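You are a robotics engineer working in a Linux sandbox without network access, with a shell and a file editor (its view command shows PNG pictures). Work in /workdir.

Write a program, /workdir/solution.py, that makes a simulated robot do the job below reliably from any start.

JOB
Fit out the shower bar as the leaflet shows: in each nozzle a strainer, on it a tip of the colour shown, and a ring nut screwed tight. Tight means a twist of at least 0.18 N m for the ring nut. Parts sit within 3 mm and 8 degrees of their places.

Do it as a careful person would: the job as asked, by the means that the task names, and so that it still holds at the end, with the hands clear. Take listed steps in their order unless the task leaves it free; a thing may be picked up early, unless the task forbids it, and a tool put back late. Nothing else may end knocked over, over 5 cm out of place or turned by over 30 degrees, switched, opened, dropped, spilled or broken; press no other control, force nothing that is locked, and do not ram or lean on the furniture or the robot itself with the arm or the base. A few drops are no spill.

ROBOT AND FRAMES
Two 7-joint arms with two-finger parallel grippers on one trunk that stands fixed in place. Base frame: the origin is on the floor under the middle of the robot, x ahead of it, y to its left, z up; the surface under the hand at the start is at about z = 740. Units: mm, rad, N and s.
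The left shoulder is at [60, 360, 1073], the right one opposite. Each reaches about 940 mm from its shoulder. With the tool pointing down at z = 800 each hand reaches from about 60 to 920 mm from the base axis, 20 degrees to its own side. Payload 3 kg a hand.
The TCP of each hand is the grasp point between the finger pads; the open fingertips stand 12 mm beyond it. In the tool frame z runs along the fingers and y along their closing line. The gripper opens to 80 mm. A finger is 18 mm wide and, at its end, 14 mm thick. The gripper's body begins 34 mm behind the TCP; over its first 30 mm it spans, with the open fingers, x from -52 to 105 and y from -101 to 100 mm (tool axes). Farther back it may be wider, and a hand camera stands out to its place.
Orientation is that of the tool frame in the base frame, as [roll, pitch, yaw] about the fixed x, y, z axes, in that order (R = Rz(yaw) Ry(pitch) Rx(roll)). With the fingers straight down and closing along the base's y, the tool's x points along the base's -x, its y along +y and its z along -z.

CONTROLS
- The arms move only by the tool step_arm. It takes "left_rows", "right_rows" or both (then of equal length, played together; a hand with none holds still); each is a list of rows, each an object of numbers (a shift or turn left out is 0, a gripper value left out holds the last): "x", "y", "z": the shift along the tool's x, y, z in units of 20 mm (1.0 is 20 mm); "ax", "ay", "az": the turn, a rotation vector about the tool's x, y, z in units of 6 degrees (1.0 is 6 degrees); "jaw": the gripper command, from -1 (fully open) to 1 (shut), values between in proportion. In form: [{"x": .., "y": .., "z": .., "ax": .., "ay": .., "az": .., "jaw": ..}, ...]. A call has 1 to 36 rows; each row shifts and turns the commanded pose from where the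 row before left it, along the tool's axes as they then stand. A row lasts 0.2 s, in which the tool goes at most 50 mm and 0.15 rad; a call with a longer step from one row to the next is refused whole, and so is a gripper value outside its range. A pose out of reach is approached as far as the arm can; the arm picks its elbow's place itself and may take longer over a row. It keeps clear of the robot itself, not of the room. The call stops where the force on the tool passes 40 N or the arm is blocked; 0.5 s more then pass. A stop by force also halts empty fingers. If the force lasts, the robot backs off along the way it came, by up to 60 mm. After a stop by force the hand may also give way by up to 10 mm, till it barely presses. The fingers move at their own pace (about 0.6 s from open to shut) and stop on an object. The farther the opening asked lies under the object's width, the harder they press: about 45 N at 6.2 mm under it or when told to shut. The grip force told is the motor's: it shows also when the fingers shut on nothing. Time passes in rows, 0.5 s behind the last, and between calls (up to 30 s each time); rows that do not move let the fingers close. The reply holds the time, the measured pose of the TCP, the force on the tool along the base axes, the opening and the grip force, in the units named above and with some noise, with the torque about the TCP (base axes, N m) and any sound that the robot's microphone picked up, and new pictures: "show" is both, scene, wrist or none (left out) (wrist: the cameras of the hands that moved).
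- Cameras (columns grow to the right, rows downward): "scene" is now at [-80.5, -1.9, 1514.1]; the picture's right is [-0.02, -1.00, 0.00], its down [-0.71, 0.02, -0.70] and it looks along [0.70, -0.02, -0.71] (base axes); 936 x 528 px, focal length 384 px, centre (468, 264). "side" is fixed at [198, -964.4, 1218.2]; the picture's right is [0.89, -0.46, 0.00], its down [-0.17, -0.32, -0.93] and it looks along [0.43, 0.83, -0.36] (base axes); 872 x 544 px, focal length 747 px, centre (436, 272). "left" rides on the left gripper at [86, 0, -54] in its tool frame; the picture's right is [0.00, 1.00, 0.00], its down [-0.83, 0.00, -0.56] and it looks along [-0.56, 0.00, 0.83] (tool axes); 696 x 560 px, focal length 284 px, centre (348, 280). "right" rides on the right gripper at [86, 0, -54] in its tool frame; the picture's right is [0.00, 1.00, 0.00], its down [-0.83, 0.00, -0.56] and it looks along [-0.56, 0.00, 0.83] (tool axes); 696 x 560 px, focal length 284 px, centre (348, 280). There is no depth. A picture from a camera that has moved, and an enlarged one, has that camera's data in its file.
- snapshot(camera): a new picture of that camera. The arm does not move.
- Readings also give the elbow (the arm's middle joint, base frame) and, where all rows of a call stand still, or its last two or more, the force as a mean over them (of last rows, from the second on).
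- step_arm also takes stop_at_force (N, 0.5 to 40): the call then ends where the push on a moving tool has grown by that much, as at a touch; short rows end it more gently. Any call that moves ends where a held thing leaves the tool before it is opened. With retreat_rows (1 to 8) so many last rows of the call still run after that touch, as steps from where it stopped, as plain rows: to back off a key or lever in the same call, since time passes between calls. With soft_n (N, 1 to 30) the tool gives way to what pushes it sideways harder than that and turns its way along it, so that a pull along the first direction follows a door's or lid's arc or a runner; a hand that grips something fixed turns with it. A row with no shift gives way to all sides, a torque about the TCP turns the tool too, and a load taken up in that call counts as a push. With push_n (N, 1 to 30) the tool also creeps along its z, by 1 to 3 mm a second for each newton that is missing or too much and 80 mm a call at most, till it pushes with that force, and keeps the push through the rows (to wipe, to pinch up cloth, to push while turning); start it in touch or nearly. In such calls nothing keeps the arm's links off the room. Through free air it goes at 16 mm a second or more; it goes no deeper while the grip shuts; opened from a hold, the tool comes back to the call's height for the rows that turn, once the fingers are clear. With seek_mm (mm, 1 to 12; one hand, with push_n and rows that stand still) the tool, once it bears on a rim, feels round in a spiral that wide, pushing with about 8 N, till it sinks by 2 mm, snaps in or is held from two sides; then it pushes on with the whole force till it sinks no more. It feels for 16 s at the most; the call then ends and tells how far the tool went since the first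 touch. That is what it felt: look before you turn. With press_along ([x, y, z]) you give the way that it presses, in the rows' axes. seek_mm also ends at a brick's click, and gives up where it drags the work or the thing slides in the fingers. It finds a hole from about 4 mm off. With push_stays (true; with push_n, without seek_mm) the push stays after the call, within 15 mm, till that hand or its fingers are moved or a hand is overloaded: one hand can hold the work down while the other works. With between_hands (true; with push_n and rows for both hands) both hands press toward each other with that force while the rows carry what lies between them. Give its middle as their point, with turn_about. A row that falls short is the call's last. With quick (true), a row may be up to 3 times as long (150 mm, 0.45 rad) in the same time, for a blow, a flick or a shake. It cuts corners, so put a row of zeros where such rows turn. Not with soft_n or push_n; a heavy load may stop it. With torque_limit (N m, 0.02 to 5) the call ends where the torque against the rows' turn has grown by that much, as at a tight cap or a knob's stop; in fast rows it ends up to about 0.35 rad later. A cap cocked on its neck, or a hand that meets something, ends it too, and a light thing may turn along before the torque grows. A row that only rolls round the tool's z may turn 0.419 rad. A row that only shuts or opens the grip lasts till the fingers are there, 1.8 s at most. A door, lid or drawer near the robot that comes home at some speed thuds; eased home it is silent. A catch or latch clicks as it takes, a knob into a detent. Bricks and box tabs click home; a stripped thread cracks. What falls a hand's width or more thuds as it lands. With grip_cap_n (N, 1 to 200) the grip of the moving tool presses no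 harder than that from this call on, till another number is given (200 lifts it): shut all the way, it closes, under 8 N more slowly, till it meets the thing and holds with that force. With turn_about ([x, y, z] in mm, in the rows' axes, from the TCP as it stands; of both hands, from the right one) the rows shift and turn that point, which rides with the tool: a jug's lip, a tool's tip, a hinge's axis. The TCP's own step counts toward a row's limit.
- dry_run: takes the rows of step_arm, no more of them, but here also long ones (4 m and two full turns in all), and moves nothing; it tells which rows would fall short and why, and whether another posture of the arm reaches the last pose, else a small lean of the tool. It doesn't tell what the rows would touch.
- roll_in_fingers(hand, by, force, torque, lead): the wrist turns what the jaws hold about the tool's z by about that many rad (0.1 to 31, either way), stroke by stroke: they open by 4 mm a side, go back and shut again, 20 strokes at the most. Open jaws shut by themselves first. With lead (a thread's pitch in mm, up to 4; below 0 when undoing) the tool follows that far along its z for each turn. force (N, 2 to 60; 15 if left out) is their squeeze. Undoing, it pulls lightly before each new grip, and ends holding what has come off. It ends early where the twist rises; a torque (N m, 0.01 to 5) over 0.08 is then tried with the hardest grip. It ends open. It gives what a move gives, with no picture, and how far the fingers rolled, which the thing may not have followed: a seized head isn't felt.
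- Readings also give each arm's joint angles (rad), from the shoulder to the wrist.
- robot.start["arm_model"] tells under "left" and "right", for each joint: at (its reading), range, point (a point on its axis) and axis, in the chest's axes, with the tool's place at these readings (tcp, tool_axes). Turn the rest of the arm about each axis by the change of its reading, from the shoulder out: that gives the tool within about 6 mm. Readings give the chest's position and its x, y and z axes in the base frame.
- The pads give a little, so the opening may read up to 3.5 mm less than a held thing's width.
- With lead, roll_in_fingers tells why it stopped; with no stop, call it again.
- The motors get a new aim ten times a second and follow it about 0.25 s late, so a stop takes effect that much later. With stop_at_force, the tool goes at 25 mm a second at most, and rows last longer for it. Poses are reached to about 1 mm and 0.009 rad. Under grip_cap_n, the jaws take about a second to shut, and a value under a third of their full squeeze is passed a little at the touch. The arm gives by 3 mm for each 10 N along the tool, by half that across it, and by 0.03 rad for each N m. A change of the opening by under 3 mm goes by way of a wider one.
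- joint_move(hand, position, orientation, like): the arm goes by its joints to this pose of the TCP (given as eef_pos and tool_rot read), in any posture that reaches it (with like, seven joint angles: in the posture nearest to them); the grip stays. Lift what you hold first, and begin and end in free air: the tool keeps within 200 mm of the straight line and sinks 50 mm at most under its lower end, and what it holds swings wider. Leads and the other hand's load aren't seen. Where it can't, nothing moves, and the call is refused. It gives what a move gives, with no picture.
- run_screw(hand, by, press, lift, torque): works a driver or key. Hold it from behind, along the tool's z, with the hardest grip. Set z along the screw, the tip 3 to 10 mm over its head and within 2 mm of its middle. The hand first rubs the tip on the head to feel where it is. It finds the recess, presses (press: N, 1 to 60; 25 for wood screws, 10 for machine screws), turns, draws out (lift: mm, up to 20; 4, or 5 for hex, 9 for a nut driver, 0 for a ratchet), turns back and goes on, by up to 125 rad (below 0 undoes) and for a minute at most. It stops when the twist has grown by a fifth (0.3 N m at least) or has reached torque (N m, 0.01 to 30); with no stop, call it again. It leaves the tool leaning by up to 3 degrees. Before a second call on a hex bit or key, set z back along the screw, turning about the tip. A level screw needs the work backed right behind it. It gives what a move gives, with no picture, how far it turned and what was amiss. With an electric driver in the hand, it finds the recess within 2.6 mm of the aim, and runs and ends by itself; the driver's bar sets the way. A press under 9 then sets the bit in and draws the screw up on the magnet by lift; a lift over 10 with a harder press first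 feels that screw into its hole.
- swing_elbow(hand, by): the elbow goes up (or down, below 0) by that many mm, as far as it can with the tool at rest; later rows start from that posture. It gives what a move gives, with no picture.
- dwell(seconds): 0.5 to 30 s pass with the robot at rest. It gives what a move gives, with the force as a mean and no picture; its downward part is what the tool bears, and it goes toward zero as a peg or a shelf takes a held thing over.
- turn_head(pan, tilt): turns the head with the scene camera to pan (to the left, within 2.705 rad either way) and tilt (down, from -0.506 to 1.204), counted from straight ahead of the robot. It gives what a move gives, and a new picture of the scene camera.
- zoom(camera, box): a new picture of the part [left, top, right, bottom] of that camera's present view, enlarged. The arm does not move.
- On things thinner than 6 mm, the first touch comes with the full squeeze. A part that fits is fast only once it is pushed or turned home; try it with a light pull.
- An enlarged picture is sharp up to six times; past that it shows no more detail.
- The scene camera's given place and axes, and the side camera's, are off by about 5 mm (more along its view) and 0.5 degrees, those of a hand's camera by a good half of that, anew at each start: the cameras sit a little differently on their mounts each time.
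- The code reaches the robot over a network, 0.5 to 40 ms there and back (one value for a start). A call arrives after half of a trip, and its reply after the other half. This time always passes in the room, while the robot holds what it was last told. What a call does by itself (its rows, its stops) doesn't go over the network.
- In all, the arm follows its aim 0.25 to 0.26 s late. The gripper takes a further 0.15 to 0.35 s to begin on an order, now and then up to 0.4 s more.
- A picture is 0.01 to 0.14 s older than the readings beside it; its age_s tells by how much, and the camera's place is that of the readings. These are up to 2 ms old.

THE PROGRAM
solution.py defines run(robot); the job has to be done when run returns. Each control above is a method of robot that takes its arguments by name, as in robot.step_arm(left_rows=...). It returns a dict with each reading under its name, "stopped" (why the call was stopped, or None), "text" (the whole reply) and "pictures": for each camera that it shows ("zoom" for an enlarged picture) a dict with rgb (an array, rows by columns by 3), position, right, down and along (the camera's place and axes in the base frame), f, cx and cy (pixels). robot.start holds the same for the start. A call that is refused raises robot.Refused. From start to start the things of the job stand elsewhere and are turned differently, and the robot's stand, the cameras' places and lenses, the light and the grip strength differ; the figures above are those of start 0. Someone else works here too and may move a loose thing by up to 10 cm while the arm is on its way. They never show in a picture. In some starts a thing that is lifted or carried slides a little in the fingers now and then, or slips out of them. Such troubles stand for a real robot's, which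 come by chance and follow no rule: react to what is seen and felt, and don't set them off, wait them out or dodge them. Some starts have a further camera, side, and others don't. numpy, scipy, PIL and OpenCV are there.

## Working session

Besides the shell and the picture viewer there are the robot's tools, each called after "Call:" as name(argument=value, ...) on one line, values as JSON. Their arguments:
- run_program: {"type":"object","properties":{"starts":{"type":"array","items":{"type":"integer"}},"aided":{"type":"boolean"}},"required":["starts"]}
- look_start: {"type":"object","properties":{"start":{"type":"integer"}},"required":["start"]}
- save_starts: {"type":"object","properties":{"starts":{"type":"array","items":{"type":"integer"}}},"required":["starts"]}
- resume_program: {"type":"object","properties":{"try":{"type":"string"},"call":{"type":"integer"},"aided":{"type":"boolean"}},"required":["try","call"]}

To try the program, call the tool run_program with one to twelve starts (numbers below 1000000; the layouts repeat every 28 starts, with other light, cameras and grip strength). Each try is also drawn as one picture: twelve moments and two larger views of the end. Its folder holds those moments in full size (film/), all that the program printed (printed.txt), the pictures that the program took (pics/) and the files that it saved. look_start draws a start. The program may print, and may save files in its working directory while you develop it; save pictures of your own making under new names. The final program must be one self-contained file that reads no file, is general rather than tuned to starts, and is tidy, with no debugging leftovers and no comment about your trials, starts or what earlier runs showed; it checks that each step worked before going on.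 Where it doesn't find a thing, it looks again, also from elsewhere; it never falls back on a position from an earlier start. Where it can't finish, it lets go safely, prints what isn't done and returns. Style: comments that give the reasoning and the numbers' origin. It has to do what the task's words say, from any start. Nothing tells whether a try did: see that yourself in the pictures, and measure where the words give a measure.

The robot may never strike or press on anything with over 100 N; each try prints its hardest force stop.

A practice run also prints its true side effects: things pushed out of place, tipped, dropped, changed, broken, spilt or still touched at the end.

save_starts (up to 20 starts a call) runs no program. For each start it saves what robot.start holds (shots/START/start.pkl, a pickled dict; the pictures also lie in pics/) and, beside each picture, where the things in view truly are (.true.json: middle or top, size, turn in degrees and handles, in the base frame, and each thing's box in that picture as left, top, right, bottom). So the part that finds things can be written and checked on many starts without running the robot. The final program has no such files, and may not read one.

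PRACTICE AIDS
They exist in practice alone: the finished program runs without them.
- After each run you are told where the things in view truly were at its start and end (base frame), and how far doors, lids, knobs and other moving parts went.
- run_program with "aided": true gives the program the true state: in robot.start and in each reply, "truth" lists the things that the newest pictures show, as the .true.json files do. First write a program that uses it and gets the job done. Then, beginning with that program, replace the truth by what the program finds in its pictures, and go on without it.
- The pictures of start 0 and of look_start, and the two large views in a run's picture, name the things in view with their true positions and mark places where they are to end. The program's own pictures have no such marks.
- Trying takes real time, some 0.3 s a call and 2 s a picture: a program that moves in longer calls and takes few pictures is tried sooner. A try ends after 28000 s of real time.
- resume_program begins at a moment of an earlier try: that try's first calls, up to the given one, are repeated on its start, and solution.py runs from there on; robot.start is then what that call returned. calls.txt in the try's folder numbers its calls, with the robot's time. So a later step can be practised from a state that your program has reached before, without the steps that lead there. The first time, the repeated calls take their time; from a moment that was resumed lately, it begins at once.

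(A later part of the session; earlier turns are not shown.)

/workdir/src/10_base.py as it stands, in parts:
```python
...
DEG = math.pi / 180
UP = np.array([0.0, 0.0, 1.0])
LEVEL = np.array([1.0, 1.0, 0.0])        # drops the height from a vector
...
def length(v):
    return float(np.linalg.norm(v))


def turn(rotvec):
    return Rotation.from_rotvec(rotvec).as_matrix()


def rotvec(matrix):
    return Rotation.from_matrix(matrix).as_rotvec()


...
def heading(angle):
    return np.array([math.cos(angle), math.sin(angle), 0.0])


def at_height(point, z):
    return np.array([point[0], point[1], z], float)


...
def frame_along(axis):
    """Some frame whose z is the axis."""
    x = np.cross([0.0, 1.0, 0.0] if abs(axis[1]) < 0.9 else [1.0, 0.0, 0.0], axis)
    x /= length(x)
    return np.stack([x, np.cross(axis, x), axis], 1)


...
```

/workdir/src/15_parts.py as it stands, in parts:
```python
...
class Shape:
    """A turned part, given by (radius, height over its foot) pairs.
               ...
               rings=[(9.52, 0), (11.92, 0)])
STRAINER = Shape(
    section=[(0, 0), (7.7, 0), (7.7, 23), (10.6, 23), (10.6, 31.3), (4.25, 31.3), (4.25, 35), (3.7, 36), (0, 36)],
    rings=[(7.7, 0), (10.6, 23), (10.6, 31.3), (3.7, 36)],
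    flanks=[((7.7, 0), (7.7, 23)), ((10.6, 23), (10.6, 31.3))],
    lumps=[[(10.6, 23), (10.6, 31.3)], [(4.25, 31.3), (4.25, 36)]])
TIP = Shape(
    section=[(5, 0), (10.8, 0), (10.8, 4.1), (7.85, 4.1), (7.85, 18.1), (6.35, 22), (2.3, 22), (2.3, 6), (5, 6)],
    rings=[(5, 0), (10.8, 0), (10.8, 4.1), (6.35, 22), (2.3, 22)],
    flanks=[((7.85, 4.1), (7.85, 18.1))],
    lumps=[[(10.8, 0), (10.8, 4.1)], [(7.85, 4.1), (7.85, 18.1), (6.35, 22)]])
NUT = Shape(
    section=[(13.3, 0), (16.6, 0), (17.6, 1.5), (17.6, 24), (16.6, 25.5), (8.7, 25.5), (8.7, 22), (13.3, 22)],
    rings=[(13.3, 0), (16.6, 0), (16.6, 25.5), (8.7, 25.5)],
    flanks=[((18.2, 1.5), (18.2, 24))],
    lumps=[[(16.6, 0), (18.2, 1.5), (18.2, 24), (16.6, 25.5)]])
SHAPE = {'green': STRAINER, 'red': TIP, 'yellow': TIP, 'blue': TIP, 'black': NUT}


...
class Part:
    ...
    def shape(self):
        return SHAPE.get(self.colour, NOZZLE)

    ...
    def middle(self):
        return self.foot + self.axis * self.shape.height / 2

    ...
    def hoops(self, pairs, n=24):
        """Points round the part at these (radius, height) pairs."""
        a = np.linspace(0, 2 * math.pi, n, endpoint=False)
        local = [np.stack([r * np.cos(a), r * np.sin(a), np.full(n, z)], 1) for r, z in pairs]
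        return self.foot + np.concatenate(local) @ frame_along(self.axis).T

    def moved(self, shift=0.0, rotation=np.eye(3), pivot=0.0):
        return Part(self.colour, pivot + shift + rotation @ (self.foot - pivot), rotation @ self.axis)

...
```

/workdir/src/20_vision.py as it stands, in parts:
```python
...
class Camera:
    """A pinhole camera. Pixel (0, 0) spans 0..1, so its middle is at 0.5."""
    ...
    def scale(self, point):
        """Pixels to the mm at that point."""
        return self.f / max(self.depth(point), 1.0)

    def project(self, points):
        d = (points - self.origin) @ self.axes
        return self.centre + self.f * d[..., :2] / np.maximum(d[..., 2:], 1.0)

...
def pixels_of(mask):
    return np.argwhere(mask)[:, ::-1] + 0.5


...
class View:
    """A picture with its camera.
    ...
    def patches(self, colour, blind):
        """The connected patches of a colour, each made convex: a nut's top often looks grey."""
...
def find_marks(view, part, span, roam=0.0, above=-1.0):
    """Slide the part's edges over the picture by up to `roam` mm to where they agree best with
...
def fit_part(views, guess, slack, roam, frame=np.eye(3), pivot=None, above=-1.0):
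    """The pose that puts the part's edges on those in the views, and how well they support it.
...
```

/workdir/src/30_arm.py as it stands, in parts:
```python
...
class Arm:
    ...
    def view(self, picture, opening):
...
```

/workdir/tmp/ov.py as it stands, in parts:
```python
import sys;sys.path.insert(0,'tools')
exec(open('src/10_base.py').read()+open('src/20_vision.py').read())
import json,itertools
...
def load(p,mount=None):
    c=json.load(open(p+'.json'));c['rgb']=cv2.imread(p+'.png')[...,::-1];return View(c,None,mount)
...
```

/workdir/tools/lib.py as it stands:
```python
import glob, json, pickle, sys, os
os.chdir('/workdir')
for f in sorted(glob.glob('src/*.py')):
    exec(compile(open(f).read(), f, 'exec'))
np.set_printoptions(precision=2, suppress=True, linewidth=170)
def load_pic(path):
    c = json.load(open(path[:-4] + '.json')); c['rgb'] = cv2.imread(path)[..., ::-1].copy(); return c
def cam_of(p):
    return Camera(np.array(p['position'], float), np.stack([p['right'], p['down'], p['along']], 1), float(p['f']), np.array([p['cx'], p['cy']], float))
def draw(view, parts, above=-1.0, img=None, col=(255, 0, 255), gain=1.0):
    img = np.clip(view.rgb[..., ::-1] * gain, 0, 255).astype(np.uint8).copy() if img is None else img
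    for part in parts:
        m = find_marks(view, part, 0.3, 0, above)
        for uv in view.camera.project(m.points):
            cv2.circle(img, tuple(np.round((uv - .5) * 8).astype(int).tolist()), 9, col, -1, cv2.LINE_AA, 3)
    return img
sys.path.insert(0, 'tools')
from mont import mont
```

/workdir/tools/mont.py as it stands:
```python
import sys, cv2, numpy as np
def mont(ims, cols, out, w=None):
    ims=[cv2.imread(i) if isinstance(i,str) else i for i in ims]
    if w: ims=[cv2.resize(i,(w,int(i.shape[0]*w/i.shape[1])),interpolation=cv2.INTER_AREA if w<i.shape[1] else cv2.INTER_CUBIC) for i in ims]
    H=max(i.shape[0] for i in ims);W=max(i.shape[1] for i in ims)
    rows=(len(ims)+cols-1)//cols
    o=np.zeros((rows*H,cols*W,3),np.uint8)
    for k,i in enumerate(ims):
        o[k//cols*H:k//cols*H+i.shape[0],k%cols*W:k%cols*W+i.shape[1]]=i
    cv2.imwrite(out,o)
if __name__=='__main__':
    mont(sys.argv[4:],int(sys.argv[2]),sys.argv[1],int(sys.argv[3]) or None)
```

```bash
cd /workdir && cat >> tools/lib.py <<'EOF'
def view_of(d):
    v = View(cv2.imdecode(d['png'], 1), Camera(*d['cam']), d['wood'])
    v.hidden = np.unpackbits(d['hidden'])[:v.hidden.size].reshape(v.hidden.shape) > 0
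    return v
def groups(starts, tag, run='009'):
    out = []
    for s in starts:
        last = None
        for d in pickle.load(open(f'runs/{run}_start{s}/data.pkl', 'rb'))['data']:
            if d['tag'] == tag:
                if last != d['id'] or len(out[-1]) == 3: out.append([])
                out[-1].append(d); d['start'] = s
            last = d['id'] if d['tag'] == tag else None
    return out
EOF
cat > tmp/t5.py <<'EOF'
exec(open('/workdir/tools/lib.py').read())
G=groups((0,2,3,4,7,12),'up')
ims=[]
for shape in(STRAINER,TIP,NUT):
    inst=[]
    for g in G:
        if SHAPE[g[0]['colour']] is not shape: continue
        vs=[view_of(d) for d in g]
        p,s=fit_part(vs,Part(g[0]['colour'],g[0]['foot'],UP),(5,5,.5,0,0,0),8)
        print(g[0]['start'],g[0]['colour'],round(s,2),(p.foot-g[0]['foot']),end=' | ')
        if s>.4: inst.append([vs,p])
    print()
    for it in range(3):
        acc={}
        for I in inst:
            vs,p=I
            p,s=fit_part(vs,Part(p.colour,at_height(p.foot,740),UP),(5,5,0,0,0,0),1);I[1]=p
            for v in vs:
                m=find_marks(v,p,.9)
                loc=m.points-p.foot;r=np.hypot(loc[:,0],loc[:,1]);out=loc*LEVEL/r[:,None]
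                e=((m.pixels-v.camera.project(m.points))*m.normals).sum(1)/m.scale
                J=np.stack([((v.camera.project(m.points+.1*d)-v.camera.project(m.points))*m.normals).sum(1)/m.scale/.1 for d in(out,UP)],1)
                for k in range(len(r)):
                    key=next((i for i,(R,Z) in enumerate(shape.rings) if abs(R-r[k])<1e-3 and abs(Z-loc[k,2])<1e-3),None)
                    if key is None: key=next(10+i for i,((r0,z0),(r1,z1)) in enumerate(shape.flanks) if z0<loc[k,2]<z1)
                    if m.weights[k]>.06: acc.setdefault(key,[]).append((*J[k],e[k]))
        for key,A in sorted(acc.items()):
            A=np.array(A)
            x=least_squares(lambda x:np.r_[A[:,:2]@x-A[:,2],.3*x],[0,0],loss='cauchy',f_scale=.1).x
            res=np.median(abs(A[:,:2]@x-A[:,2]))
            if key<10: shape.rings[key]=(shape.rings[key][0]+x[0],shape.rings[key][1]+x[1])
            else: (r0,z0),(r1,z1)=shape.flanks[key-10];shape.flanks[key-10]=((r0+x[0],z0),(r1+x[0],z1))
            if it==2: print('  ',key,len(A),np.array(shape.rings[key] if key<10 else shape.flanks[key-10]).ravel(),round(res,3))
    for v in inst[0][0]:
        im=draw(v,[inst[0][1]],gain=1.5);c=v.camera.project(inst[0][1].middle).astype(int);ims.append(cv2.getRectSubPix(im,(440,440),(float(c[0]),float(c[1]))))
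mont(ims,3,'tmp/a.jpg',480)
EOF
python3 tmp/t5.py
```

```text
0 green 0.42 [-0.55  0.3   0.09] | 0 green 0.43 [-0.58  0.3  -0.28] | 2 green 0.4 [ 0.15  0.2  -0.49] | 2 green 0.41 [ 0.26 -0.37  0.65] | 3 green 0.42 [ 0.08 -0.52  0.07] | 4 green 0.47 [0.63 0.53 1.11] | 4 green 0.44 [ 0.41 -1.38  0.33] | 7 green 0.44 [-0.43 -0.76 -0.13] | 12 green 0.45 [ 0.18 -0.81 -0.27] | 12 green 0.45 [ 0.03 -0.08 -0.41] | 
   0 628 [7.74 1.8 ] 0.176
   1 882 [10.92 22.87] 0.145
   2 1594 [10.85 31.03] 0.212
   3 603 [ 3.87 37.21] 0.287
   10 577 [ 7.88  0.    7.88 23.  ] 0.148
   11 314 [10.87 23.   10.87 31.3 ] 0.148
0 red 0.56 [ 1.13 -0.16  0.8 ] | 0 red 0.2 [ 8.98 -2.78  1.07] | 2 yellow 0.6 [ 0.45 -1.24  0.08] | 2 yellow 0.57 [ 2.2  -0.11  0.87] | 3 blue 0.57 [ 0.01  0.74 -0.38] | 4 red 0.51 [ 0.11 -3.09  0.89] | 4 blue 0.57 [0.94 2.12 0.59] | 7 red 0.18 [ 0.15 -2.35  0.02] | 7 yellow 0.65 [ 0.31 -4.69  0.07] | 12 red 0.56 [0.73 0.64 0.04] | 12 yellow 0.66 [-0.32  0.81  0.11] | 
   1 831 [10.94  0.24] 0.143
   2 1190 [11.02  4.23] 0.146
   3 985 [ 6.41 22.27] 0.147
   4 520 [ 2.54 22.31] 0.136
   10 644 [ 7.98  4.1   7.98 18.1 ] 0.079
0 black 0.45 [-1.47 -0.12  0.23] | 0 black 0.5 [ 3.55 -9.07  0.54] | 4 black 0.42 [ 1.36 -8.22  0.2 ] | 7 black 0.48 [-8.28  2.52  0.31] | 12 black 0.52 [-0.16 -1.72  0.3 ] | 12 black 0.23 [-1.54  1.2  -0.45] | 
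   1 411 [17.23 -0.52] 0.344
   2 1268 [16.49 25.85] 0.087
   3 747 [ 8.63 25.88] 0.09
   10 571 [18.13  1.5  18.13 24.  ] 0.216
```

View /workdir/tmp/a.jpg

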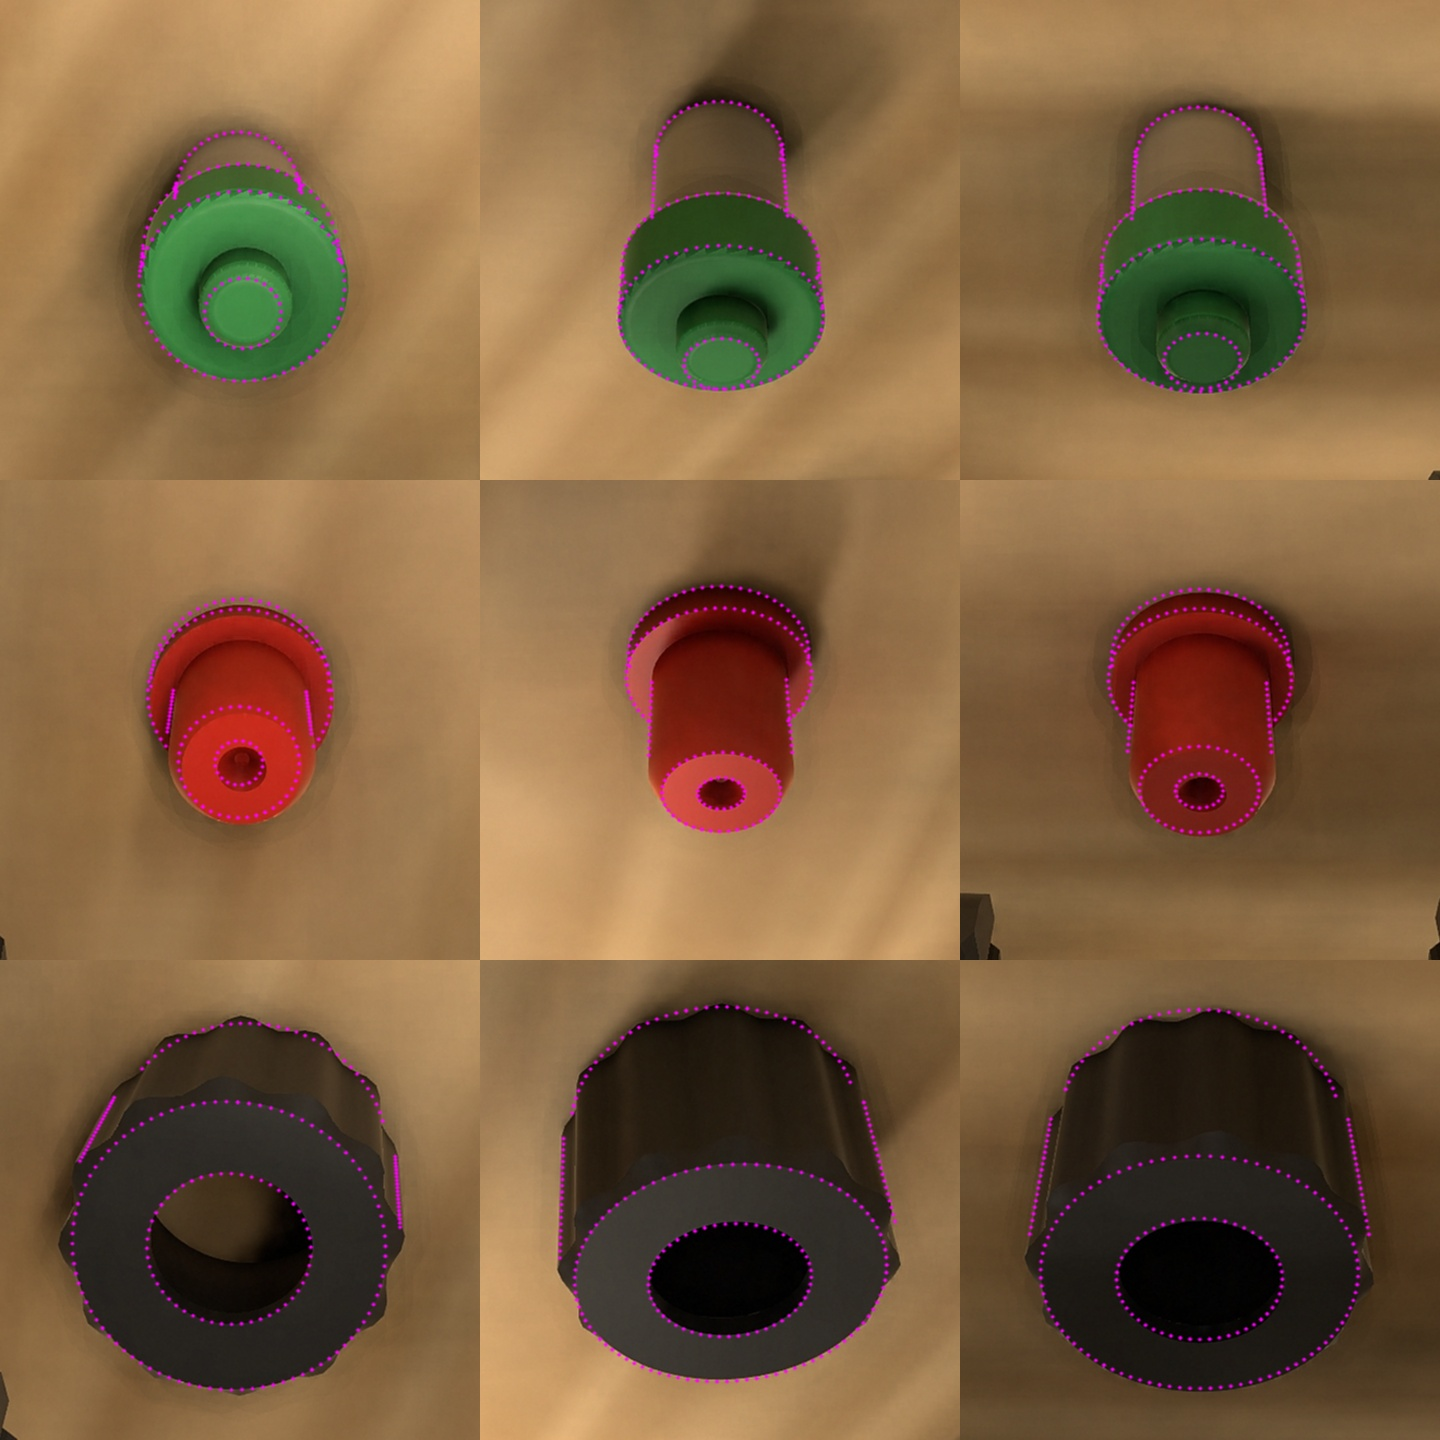

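```bash
cd /workdir && cat > tmp/t6.py <<'EOF'
exec(open('/workdir/tools/lib.py').read())
STRAINER.rings=[(7.75,1.5),(10.95,22.8),(10.85,30.8)];STRAINER.flanks=[((7.9,0),(7.9,23)),((10.9,23),(10.9,31))]
TIP.rings=[(11,0),(11,4),(6.4,22),(2.5,22)];TIP.flanks=[((8,4),(8,18))]
NUT.rings=[(16.5,25.6),(8.6,25.6)];NUT.flanks=[]
G=groups((0,2,4,7,12),'up')
for g in G:
    vs=[view_of(d) for d in g]
    p,s=fit_part(vs,Part(g[0]['colour'],g[0]['foot'],UP),(5,5,3,0,0,0),8)
    if s<.4: continue
    print(g[0]['start'],g[0]['colour'],p.foot,round(s,2))
    for v,d in zip(vs,g):
        q,s=fit_part([v],p,(5,5,0,0,0,0),2)
        rel=d['axes'].T@(d['cam'][0]-d['tcp'])
        ax=d['axes'].T@d['cam'][1]
        if d is g[0]: ax0=ax
        print('     ',(q.foot-p.foot)[:2],round(s,2),'rel',rel,rotvec(ax@ax0.T)*1e3)
EOF
python3 tmp/t6.py | head -64; cat runs/009_start0/pics/$(ls runs/009_start0/pics | grep zoom.json | sed -n 20p)
```

```text
0 green [632.75 -22.44 740.49] 0.52
      [-0.06 -0.3 ] 0.52 rel [ 84.04  -0.26 -53.43] [ 0. -0. -0.]
      [ 0.09 -0.04] 0.56 rel [ 84.13  -0.08 -53.36] [-2.23  0.48 -0.97]
      [-0.05  0.07] 0.58 rel [ 84.11  -0.31 -53.5 ] [-3.17 -0.08 -0.74]
0 red [ 669.5  -249.72  741.  ] 0.58
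      [-0.19 -0.  ] 0.64 rel [ 84.17  -0.41 -53.54] [-0.  0.  0.]
      [0.1  0.13] 0.59 rel [ 84.47  -0.1  -53.49] [-0.92  3.   -1.76]
      [ 0.12 -0.07] 0.59 rel [ 83.83  -0.26 -53.56] [-1.35 -0.15 -0.08]
0 black [694.04 -92.39 740.13] 0.47
      [-0.09 -0.09] 0.5 rel [ 84.28  -0.66 -53.2 ] [-0.  0. -0.]
      [-0.05  0.08] 0.61 rel [ 84.1   -0.11 -53.33] [-1.8   1.75 -0.67]
      [0.5  0.12] 0.52 rel [ 84.13  -0.29 -53.26] [-1.41  0.2   0.15]
0 green [555.34  -8.49 739.95] 0.55
      [ 0.11 -0.16] 0.53 rel [ 83.96  -0.46 -53.21] [-0.  0. -0.]
      [ 0.06 -0.12] 0.58 rel [ 84.15  -0.21 -53.26] [-1.56  0.83 -1.26]
      [-0.09  0.19] 0.59 rel [ 83.88  -0.38 -52.97] [-2.3  -0.34 -1.93]
0 red [ 624.   -134.27  740.56] 0.46
      [-0.07 -0.01] 0.64 rel [ 84.33  -0.22 -53.44] [-0. -0. -0.]
      [0.47 0.06] 0.58 rel [ 84.19  -0.04 -53.16] [-0.74  2.2   0.05]
      [-0.05 -0.02] 0.32 rel [ 83.93  -0.31 -53.36] [ 0.43  2.05 -1.52]
0 black [ 662.37 -371.29  740.46] 0.56
      [-0.06  0.1 ] 0.52 rel [ 84.11  -0.61 -53.43] [ 0. -0. -0.]
      [0.12 0.  ] 0.66 rel [ 84.35  -0.25 -53.58] [-1.02  3.54 -0.11]
      [-0.08 -0.14] 0.58 rel [ 83.88  -0.19 -53.37] [-1.11  1.07 -0.36]
2 green [ 679.07 -162.96  740.01] 0.46
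      [-0.16  0.13] 0.5 rel [ 87.8    3.41 -57.37] [-0. -0. -0.]
      [0.23 0.05] 0.6 rel [ 88.06   3.17 -57.38] [ 0.99  2.77 -0.85]
      [-0.86 -0.26] 0.57 rel [ 88.05   2.96 -57.65] [-1.21  2.1  -0.53]
2 yellow [ 564.38 -136.08  740.17] 0.63
      [-0.44 -0.28] 0.73 rel [ 87.83   2.93 -57.37] [ 0. -0.  0.]
      [0.05 0.07] 0.68 rel [ 87.91   3.04 -57.38] [-0.88  0.52  0.51]
      [ 0.04 -0.  ] 0.64 rel [ 87.75   2.97 -57.44] [-0.09  0.34 -0.07]
2 green [622.87 321.32 740.43] 0.44
      [0.12 0.  ] 0.5 rel [ 83.99   1.09 -56.14] [ 0.  0. -0.]
      [-0.22  0.23] 0.59 rel [ 83.59   1.71 -56.04] [-0.17  3.11 -1.42]
      [ 0.65 -0.58] 0.6 rel [ 83.15   1.31 -56.17] [-0.58  0.36 -0.21]
2 yellow [617.89 -66.22 741.19] 0.57
      [-0.02  0.09] 0.74 rel [ 87.72   2.86 -57.43] [-0.  0. -0.]
      [0.01 0.02] 0.67 rel [ 87.71   3.44 -57.75] [ 0.2   2.77 -1.93]
      [-0.37 -0.5 ] 0.5 rel [ 87.61   2.9  -57.59] [ 0.46  1.8  -1.76]
4 green [676.72 -14.54 741.53] 0.56
      [0.08 0.04] 0.53 rel [ 84.61   5.3  -50.77] [-0.  0.  0.]
      [-0.09 -0.09] 0.59 rel [ 83.85   5.71 -51.04] [2.92 0.08 1.63]
      [0.01 0.03] 0.59 rel [ 84.02   5.55 -50.98] [1.12 1.48 2.08]
4 red [ 542.26 -424.79  741.02] 0.52
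      [0.08 0.94] 0.6 rel [ 83.97   5.05 -51.16] [-0. -0. -0.]
      [ 0.06 -0.07] 0.6 rel [ 84.45   5.92 -50.96] [ 0.77 -0.99 -0.46]
      [-0.03  0.05] 0.59 rel [ 83.66   5.95 -51.03] [0.32 0.51 1.14]
4 green [600.39 238.73 740.7 ] 0.53
      [-0.23 -0.02] 0.5 rel [ 86.32  -0.71 -54.81] [0. 0. 0.]
      [0.05 0.11] 0.61 rel [ 85.83  -0.15 -54.6 ] [ 3.95 -0.36  0.17]
      [ 0.34 -0.03] 0.58 rel [ 85.65  -0.72 -55.05] [2.01 2.59 1.21]
4 blue [546.6  -22.28 740.3 ] 0.58
      [ 0.   -0.01] 0.7 rel [ 84.77   5.4  -51.29] [0. 0. 0.]
      [ 0.7  -0.57] 0.7 rel [ 83.85   6.11 -50.79] [2.36 1.38 0.49]
      [-0.06  0.03] 0.63 rel [ 83.7    5.42 -50.89] [0.57 1.67 0.17]
7 green [576.07 271.13 740.06] 0.56
      [ 0.19 -0.07] 0.5 rel [ 83.86   1.6  -51.86] [0. 0. 0.]
      [-0.06 -0.14] 0.62 rel [ 83.93   2.16 -52.16] [0.49 0.67 0.73]
      [-0.17  0.1 ] 0.61 rel [ 83.53   1.93 -51.77] [0.16 2.25 0.27]
7 yellow [537.32 -93.57 740.22] 0.67
      [-0.01 -0.08] 0.73 rel [ 87.93  -1.04 -54.44] [-0. -0. -0.]
      [-0.02 -0.01] 0.67 rel [ 87.92  -0.14 -54.46] [2.01 1.29 0.85]
      [0.07 0.08] 0.64 rel [ 87.5   -0.38 -54.05] [ 1.82  0.26 -0.61]
{"position": [679.2, 48.0, 1036.8], "right": [0.4519, 0.8921, 0.0017], "down": [0.7372, -0.3745, 0.5623], "along": [0.5022, -0.2528, -0.8269], "f": 1701.8, "cx": -114.0, "cy": 793.0, "age_s": 0.028}
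```

```bash
cd /workdir && python3 - <<'EOF'
p='src/15_parts.py';s=open(p).read()
old=s[s.index("STRAINER = Shape("):s.index("SHAPE = {")]
new='''STRAINER = Shape(
    section=[(0, 0), (7, 0), (7.9, 1), (7.9, 23), (10.9, 23), (10.9, 30.8), (10.2, 31.4), (4.4, 31.4), (4.4, 35.4),
             (3.7, 36.3), (0, 36.3)],
    rings=[(7.7, 1.2), (10.9, 22.8), (10.85, 30.8), (3.7, 36.3)],
    flanks=[((7.9, 1), (7.9, 23)), ((10.9, 23), (10.9, 31))],
    lumps=[[(10.9, 23), (10.9, 31)], [(4.4, 31), (4.2, 36)]])
TIP = Shape(
    section=[(5, 0), (11, 0), (11, 4), (8, 4), (8, 18), (6.4, 22), (2.5, 22), (2.5, 6), (5, 6)],
    rings=[(5, 0), (11, 0), (11, 4), (6.4, 22), (2.5, 22)],
    flanks=[((8, 4), (8, 18))],
    lumps=[[(11, 0), (11, 4)], [(8, 4), (8, 18), (6.4, 22)]])
NUT = Shape(
    section=[(13.3, 0), (16.5, 0), (17.6, 1.5), (17.6, 24), (16.5, 25.6), (8.6, 25.6), (8.6, 22), (13.3, 22)],
    rings=[(13.3, 0), (16.5, 0), (16.5, 25.6), (8.6, 25.6)],
    flanks=[((18.2, 1.5), (18.2, 24))],
    lumps=[[(16.5, 0), (18.2, 1.5), (18.2, 24), (16.5, 25.6)]])
'''
s=s.replace(old,new)
open(p,'w').write(s)
p='src/20_vision.py';s=open(p).read()
s+='''

COMPASS = np.array([heading(a)[:2] for a in np.arange(24) * 15 * DEG])


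def extent(pixels):
    """How far a convex outline reaches in each of 24 directions."""
    return (pixels @ COMPASS.T).max(0)


def outline_misfit(view, patch_extent, part):
    """By how many mm the part, posed so, would stand out from its patch, in each direction."""
    pixels = view.camera.project(part.hoops(sum(part.shape.lumps, [])))
    return (extent(pixels) - patch_extent) / view.camera.scale(part.core)


def any_pose(views, patches, colour):
    """The pose of a part that may lie any way, from its patches in two views.

    The outline gives a few likely poses; the edges sharpen them and tell a nut's ends apart.
    """
    # The point nearest to both rays through the patches' middles.
    aside = [np.eye(3) - np.outer(ray, ray)
             for ray in (view.camera.ray(pixels_of(patch).mean(0)) for view, patch in zip(views, patches))]
    core = np.linalg.solve(sum(aside), sum(a @ view.camera.origin for a, view in zip(aside, views)))
    extents = [extent(pixels_of(patch)) for patch in patches]

    def posed(q, axis):
        part = Part(colour, core + q[:3], turn(frame_along(axis)[:, :2] @ q[3:] / 15) @ axis)
        return part.moved(part.foot - part.core)

    def misfit(q, axis):
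        return np.concatenate([outline_misfit(view, e, posed(q, axis)) for view, e in zip(views, extents)])

    likely = []
    for axis in [UP, -UP] + [heading(a) for a in np.arange(8) * 45 * DEG]:
        fit = least_squares(misfit, np.zeros(5), args=(axis,), loss='cauchy', f_scale=0.6, max_nfev=25)
        part = posed(fit.x, axis)
        if all(part.axis @ other.axis < math.cos(6 * DEG) for other in likely):
            likely.append(part)
    return max((fit_part(views, part, (2, 2, 2, 0.1, 0.1, 0.1), 2.4) for part in likely), key=lambda fit: fit[1])
'''
open(p,'w').write(s)
EOF
cat > tmp/t7.py <<'EOF'
exec(open('/workdir/tools/lib.py').read())
import time
G=groups((0,2,3,4,7,12),'drop');ims=[]
for g in G:
    vs=[view_of(d) for d in g];col=g[0]['colour'];t=time.time()
    ps=[max(v.patches(col,v.hidden),key=lambda m:m.sum(),default=None) for v in vs]
    if ps[0] is None or ps[1] is None: print(g[0]['start'],col,'no patch');continue
    p,s=any_pose(vs[:2],ps[:2],col)
    T=[min(d['truth'],key=lambda t:length((p.middle-t['centre'])*LEVEL)) for d in g]
    up,su=fit_part([vs[2]],Part(col,at_height(p.core,740),UP),(5,5,0,0,0,0),6)
    o=[np.percentile(abs(outline_misfit(v,extent(pixels_of(m)),q)),[50,85]) for v,m,q in((vs[0],ps[0],p),(vs[2],ps[2],up)) if m is not None]
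    print(g[0]['start'],col,p.middle.round(1),round(p.tilt/DEG),round(math.atan2(p.axis[1],p.axis[0])/DEG),'s %.2f'%s,'| up %.2f'%su,*o,'|',T[1]['centre'],T[1]['tilt'],T[1]['yaw'],'moved',round(length(np.subtract(T[0]['centre'],T[1]['centre']))),round(time.time()-t,1))
    if p.tilt>.3 and len(ims)<16:
        for v in vs[:2]:
            im=draw(v,[p],gain=1.5);c=v.camera.project(p.middle).astype(int);ims.append(cv2.getRectSubPix(im,(360,360),(float(c[0]),float(c[1]))))
mont(ims,6,'tmp/a.jpg',300)
EOF
python3 tmp/t7.py
```

```text
0 green [ 542.  -199.4  750.8] 80 -101 s 0.42 | up 0.07 [0.5  0.83] [11.17 14.7 ] | [541.0, -200.0, 750.0] 81 -9.0 moved 0 0.8
0 red [ 524.6 -169.5  749.5] 99 75 s 0.48 | up 0.13 [0.22 0.31] [1.77 4.87] | [524.0, -170.0, 749.0] 99 -105.0 moved 0 1.3
0 black [516.8 -53.6 758.9] 90 21 s 0.46 | up 0.18 [0.24 0.39] [1.49 4.55] | [516.0, -55.0, 758.0] 90 111.0 moved 0 1.6
0 black [ 496.3 -106.7  753.5] 0 60 s 0.51 | up 0.50 [0.41 0.52] [0.28 0.66] | [496.0, -107.0, 753.0] 0 180.0 moved 0 1.3
0 green [ 599.9 -129.   758.8] 0 81 s 0.54 | up 0.59 [0.12 0.26] [0.11 0.23] | [600.0, -130.0, 758.0] 0 -176.0 moved 0 0.7
2 green [ 599.7 -116.7  750.7] 80 93 s 0.47 | up 0.09 [0.21 0.4 ] [ 6.38 10.08] | [600.0, -116.0, 750.0] 81 0.0 moved 0 0.9
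2 yellow [ 639.8 -246.4  750.6] 0 -35 s 0.66 | up 0.70 [0.21 0.35] [0.16 0.26] | [640.0, -246.0, 751.0] 0 38.0 moved 0 1.4
2 green [692.1  81.4 801.7] 82 -110 s 0.04 | up 0.08 [2.02 8.51] [ 7.66 14.94] | [687.0, 43.0, 750.0] 81 -33.0 moved 0 1.3
2 yellow [632.8 -79.  749.4] 99 145 s 0.60 | up 0.17 [0.11 0.29] [2.79 5.94] | [634.0, -79.0, 749.0] 99 55.0 moved 0 1.1
3 green [599.3 191.1 757.3] 0 -46 s 0.56 | up 0.59 [0.13 0.27] [0.22 0.36] | [600.0, 191.0, 758.0] 0 106.0 moved 0 0.7
4 green [ 491.  -151.9  751.1] 81 12 s 0.44 | up 0.07 [0.26 0.38] [2.  5.7] | [491.0, -152.0, 750.0] 81 -40.0 moved 0 0.7
4 red [ 601.6 -128.5  752.4] 0 171 s 0.63 | up 0.65 [0.1 0.2] [0.06 0.11] | [601.0, -129.0, 751.0] 0 33.0 moved 0 1.5
4 green [ 478.3 -128.1  752.2] 79 32 s 0.40 | up 0.09 [0.29 0.56] [11.18 15.24] | [479.0, -129.0, 750.0] 81 -69.0 moved 0 1.0
4 green [445.  -40.9 750.8] 80 110 s 0.53 | up 0.08 [0.23 0.29] [1.68 4.1 ] | [444.0, -42.0, 750.0] 81 41.0 moved 0 1.1
4 blue [ 560.4 -116.1  750.1] 99 -95 s 0.50 | up 0.18 [0.96 1.96] [1.64 5.39] | [560.0, -117.0, 749.0] 99 -5.0 moved 0 1.2
7 green [ 583.6 -136.   750.7] 81 82 s 0.51 | up 0.09 [0.25 0.38] [ 7.37 10.28] | [583.0, -137.0, 750.0] 81 -11.0 moved 0 1.0
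7 yellow [ 673.  -251.4  749.3] 99 82 s 0.58 | up 0.19 [0.13 0.24] [4.35 6.57] | [672.0, -253.0, 749.0] 99 -8.0 moved 0 1.1
12 green [ 514.4 -196.8  750.5] 80 -140 s 0.46 | up 0.09 [0.36 0.59] [ 7.8  10.25] | [515.0, -196.0, 750.0] 81 138.0 moved 0 1.2
12 red [598.5  -8.5 751.4] 0 176 s 0.67 | up 0.64 [0.21 1.23] [0.11 0.15] | [599.0, -8.0, 751.0] 0 128.0 moved 0 1.3
12 black [ 565.8 -159.3  753.2] 178 71 s 0.38 | up 0.08 [0.36 0.53] [14.77 19.72] | [567.0, -158.0, 753.0] 180 168.0 moved 0 1.2
12 green [ 589.8 -192.8  750.8] 81 25 s 0.47 | up 0.10 [0.28 0.52] [2.45 5.88] | [591.0, -192.0, 750.0] 81 -73.0 moved 0 0.7
```

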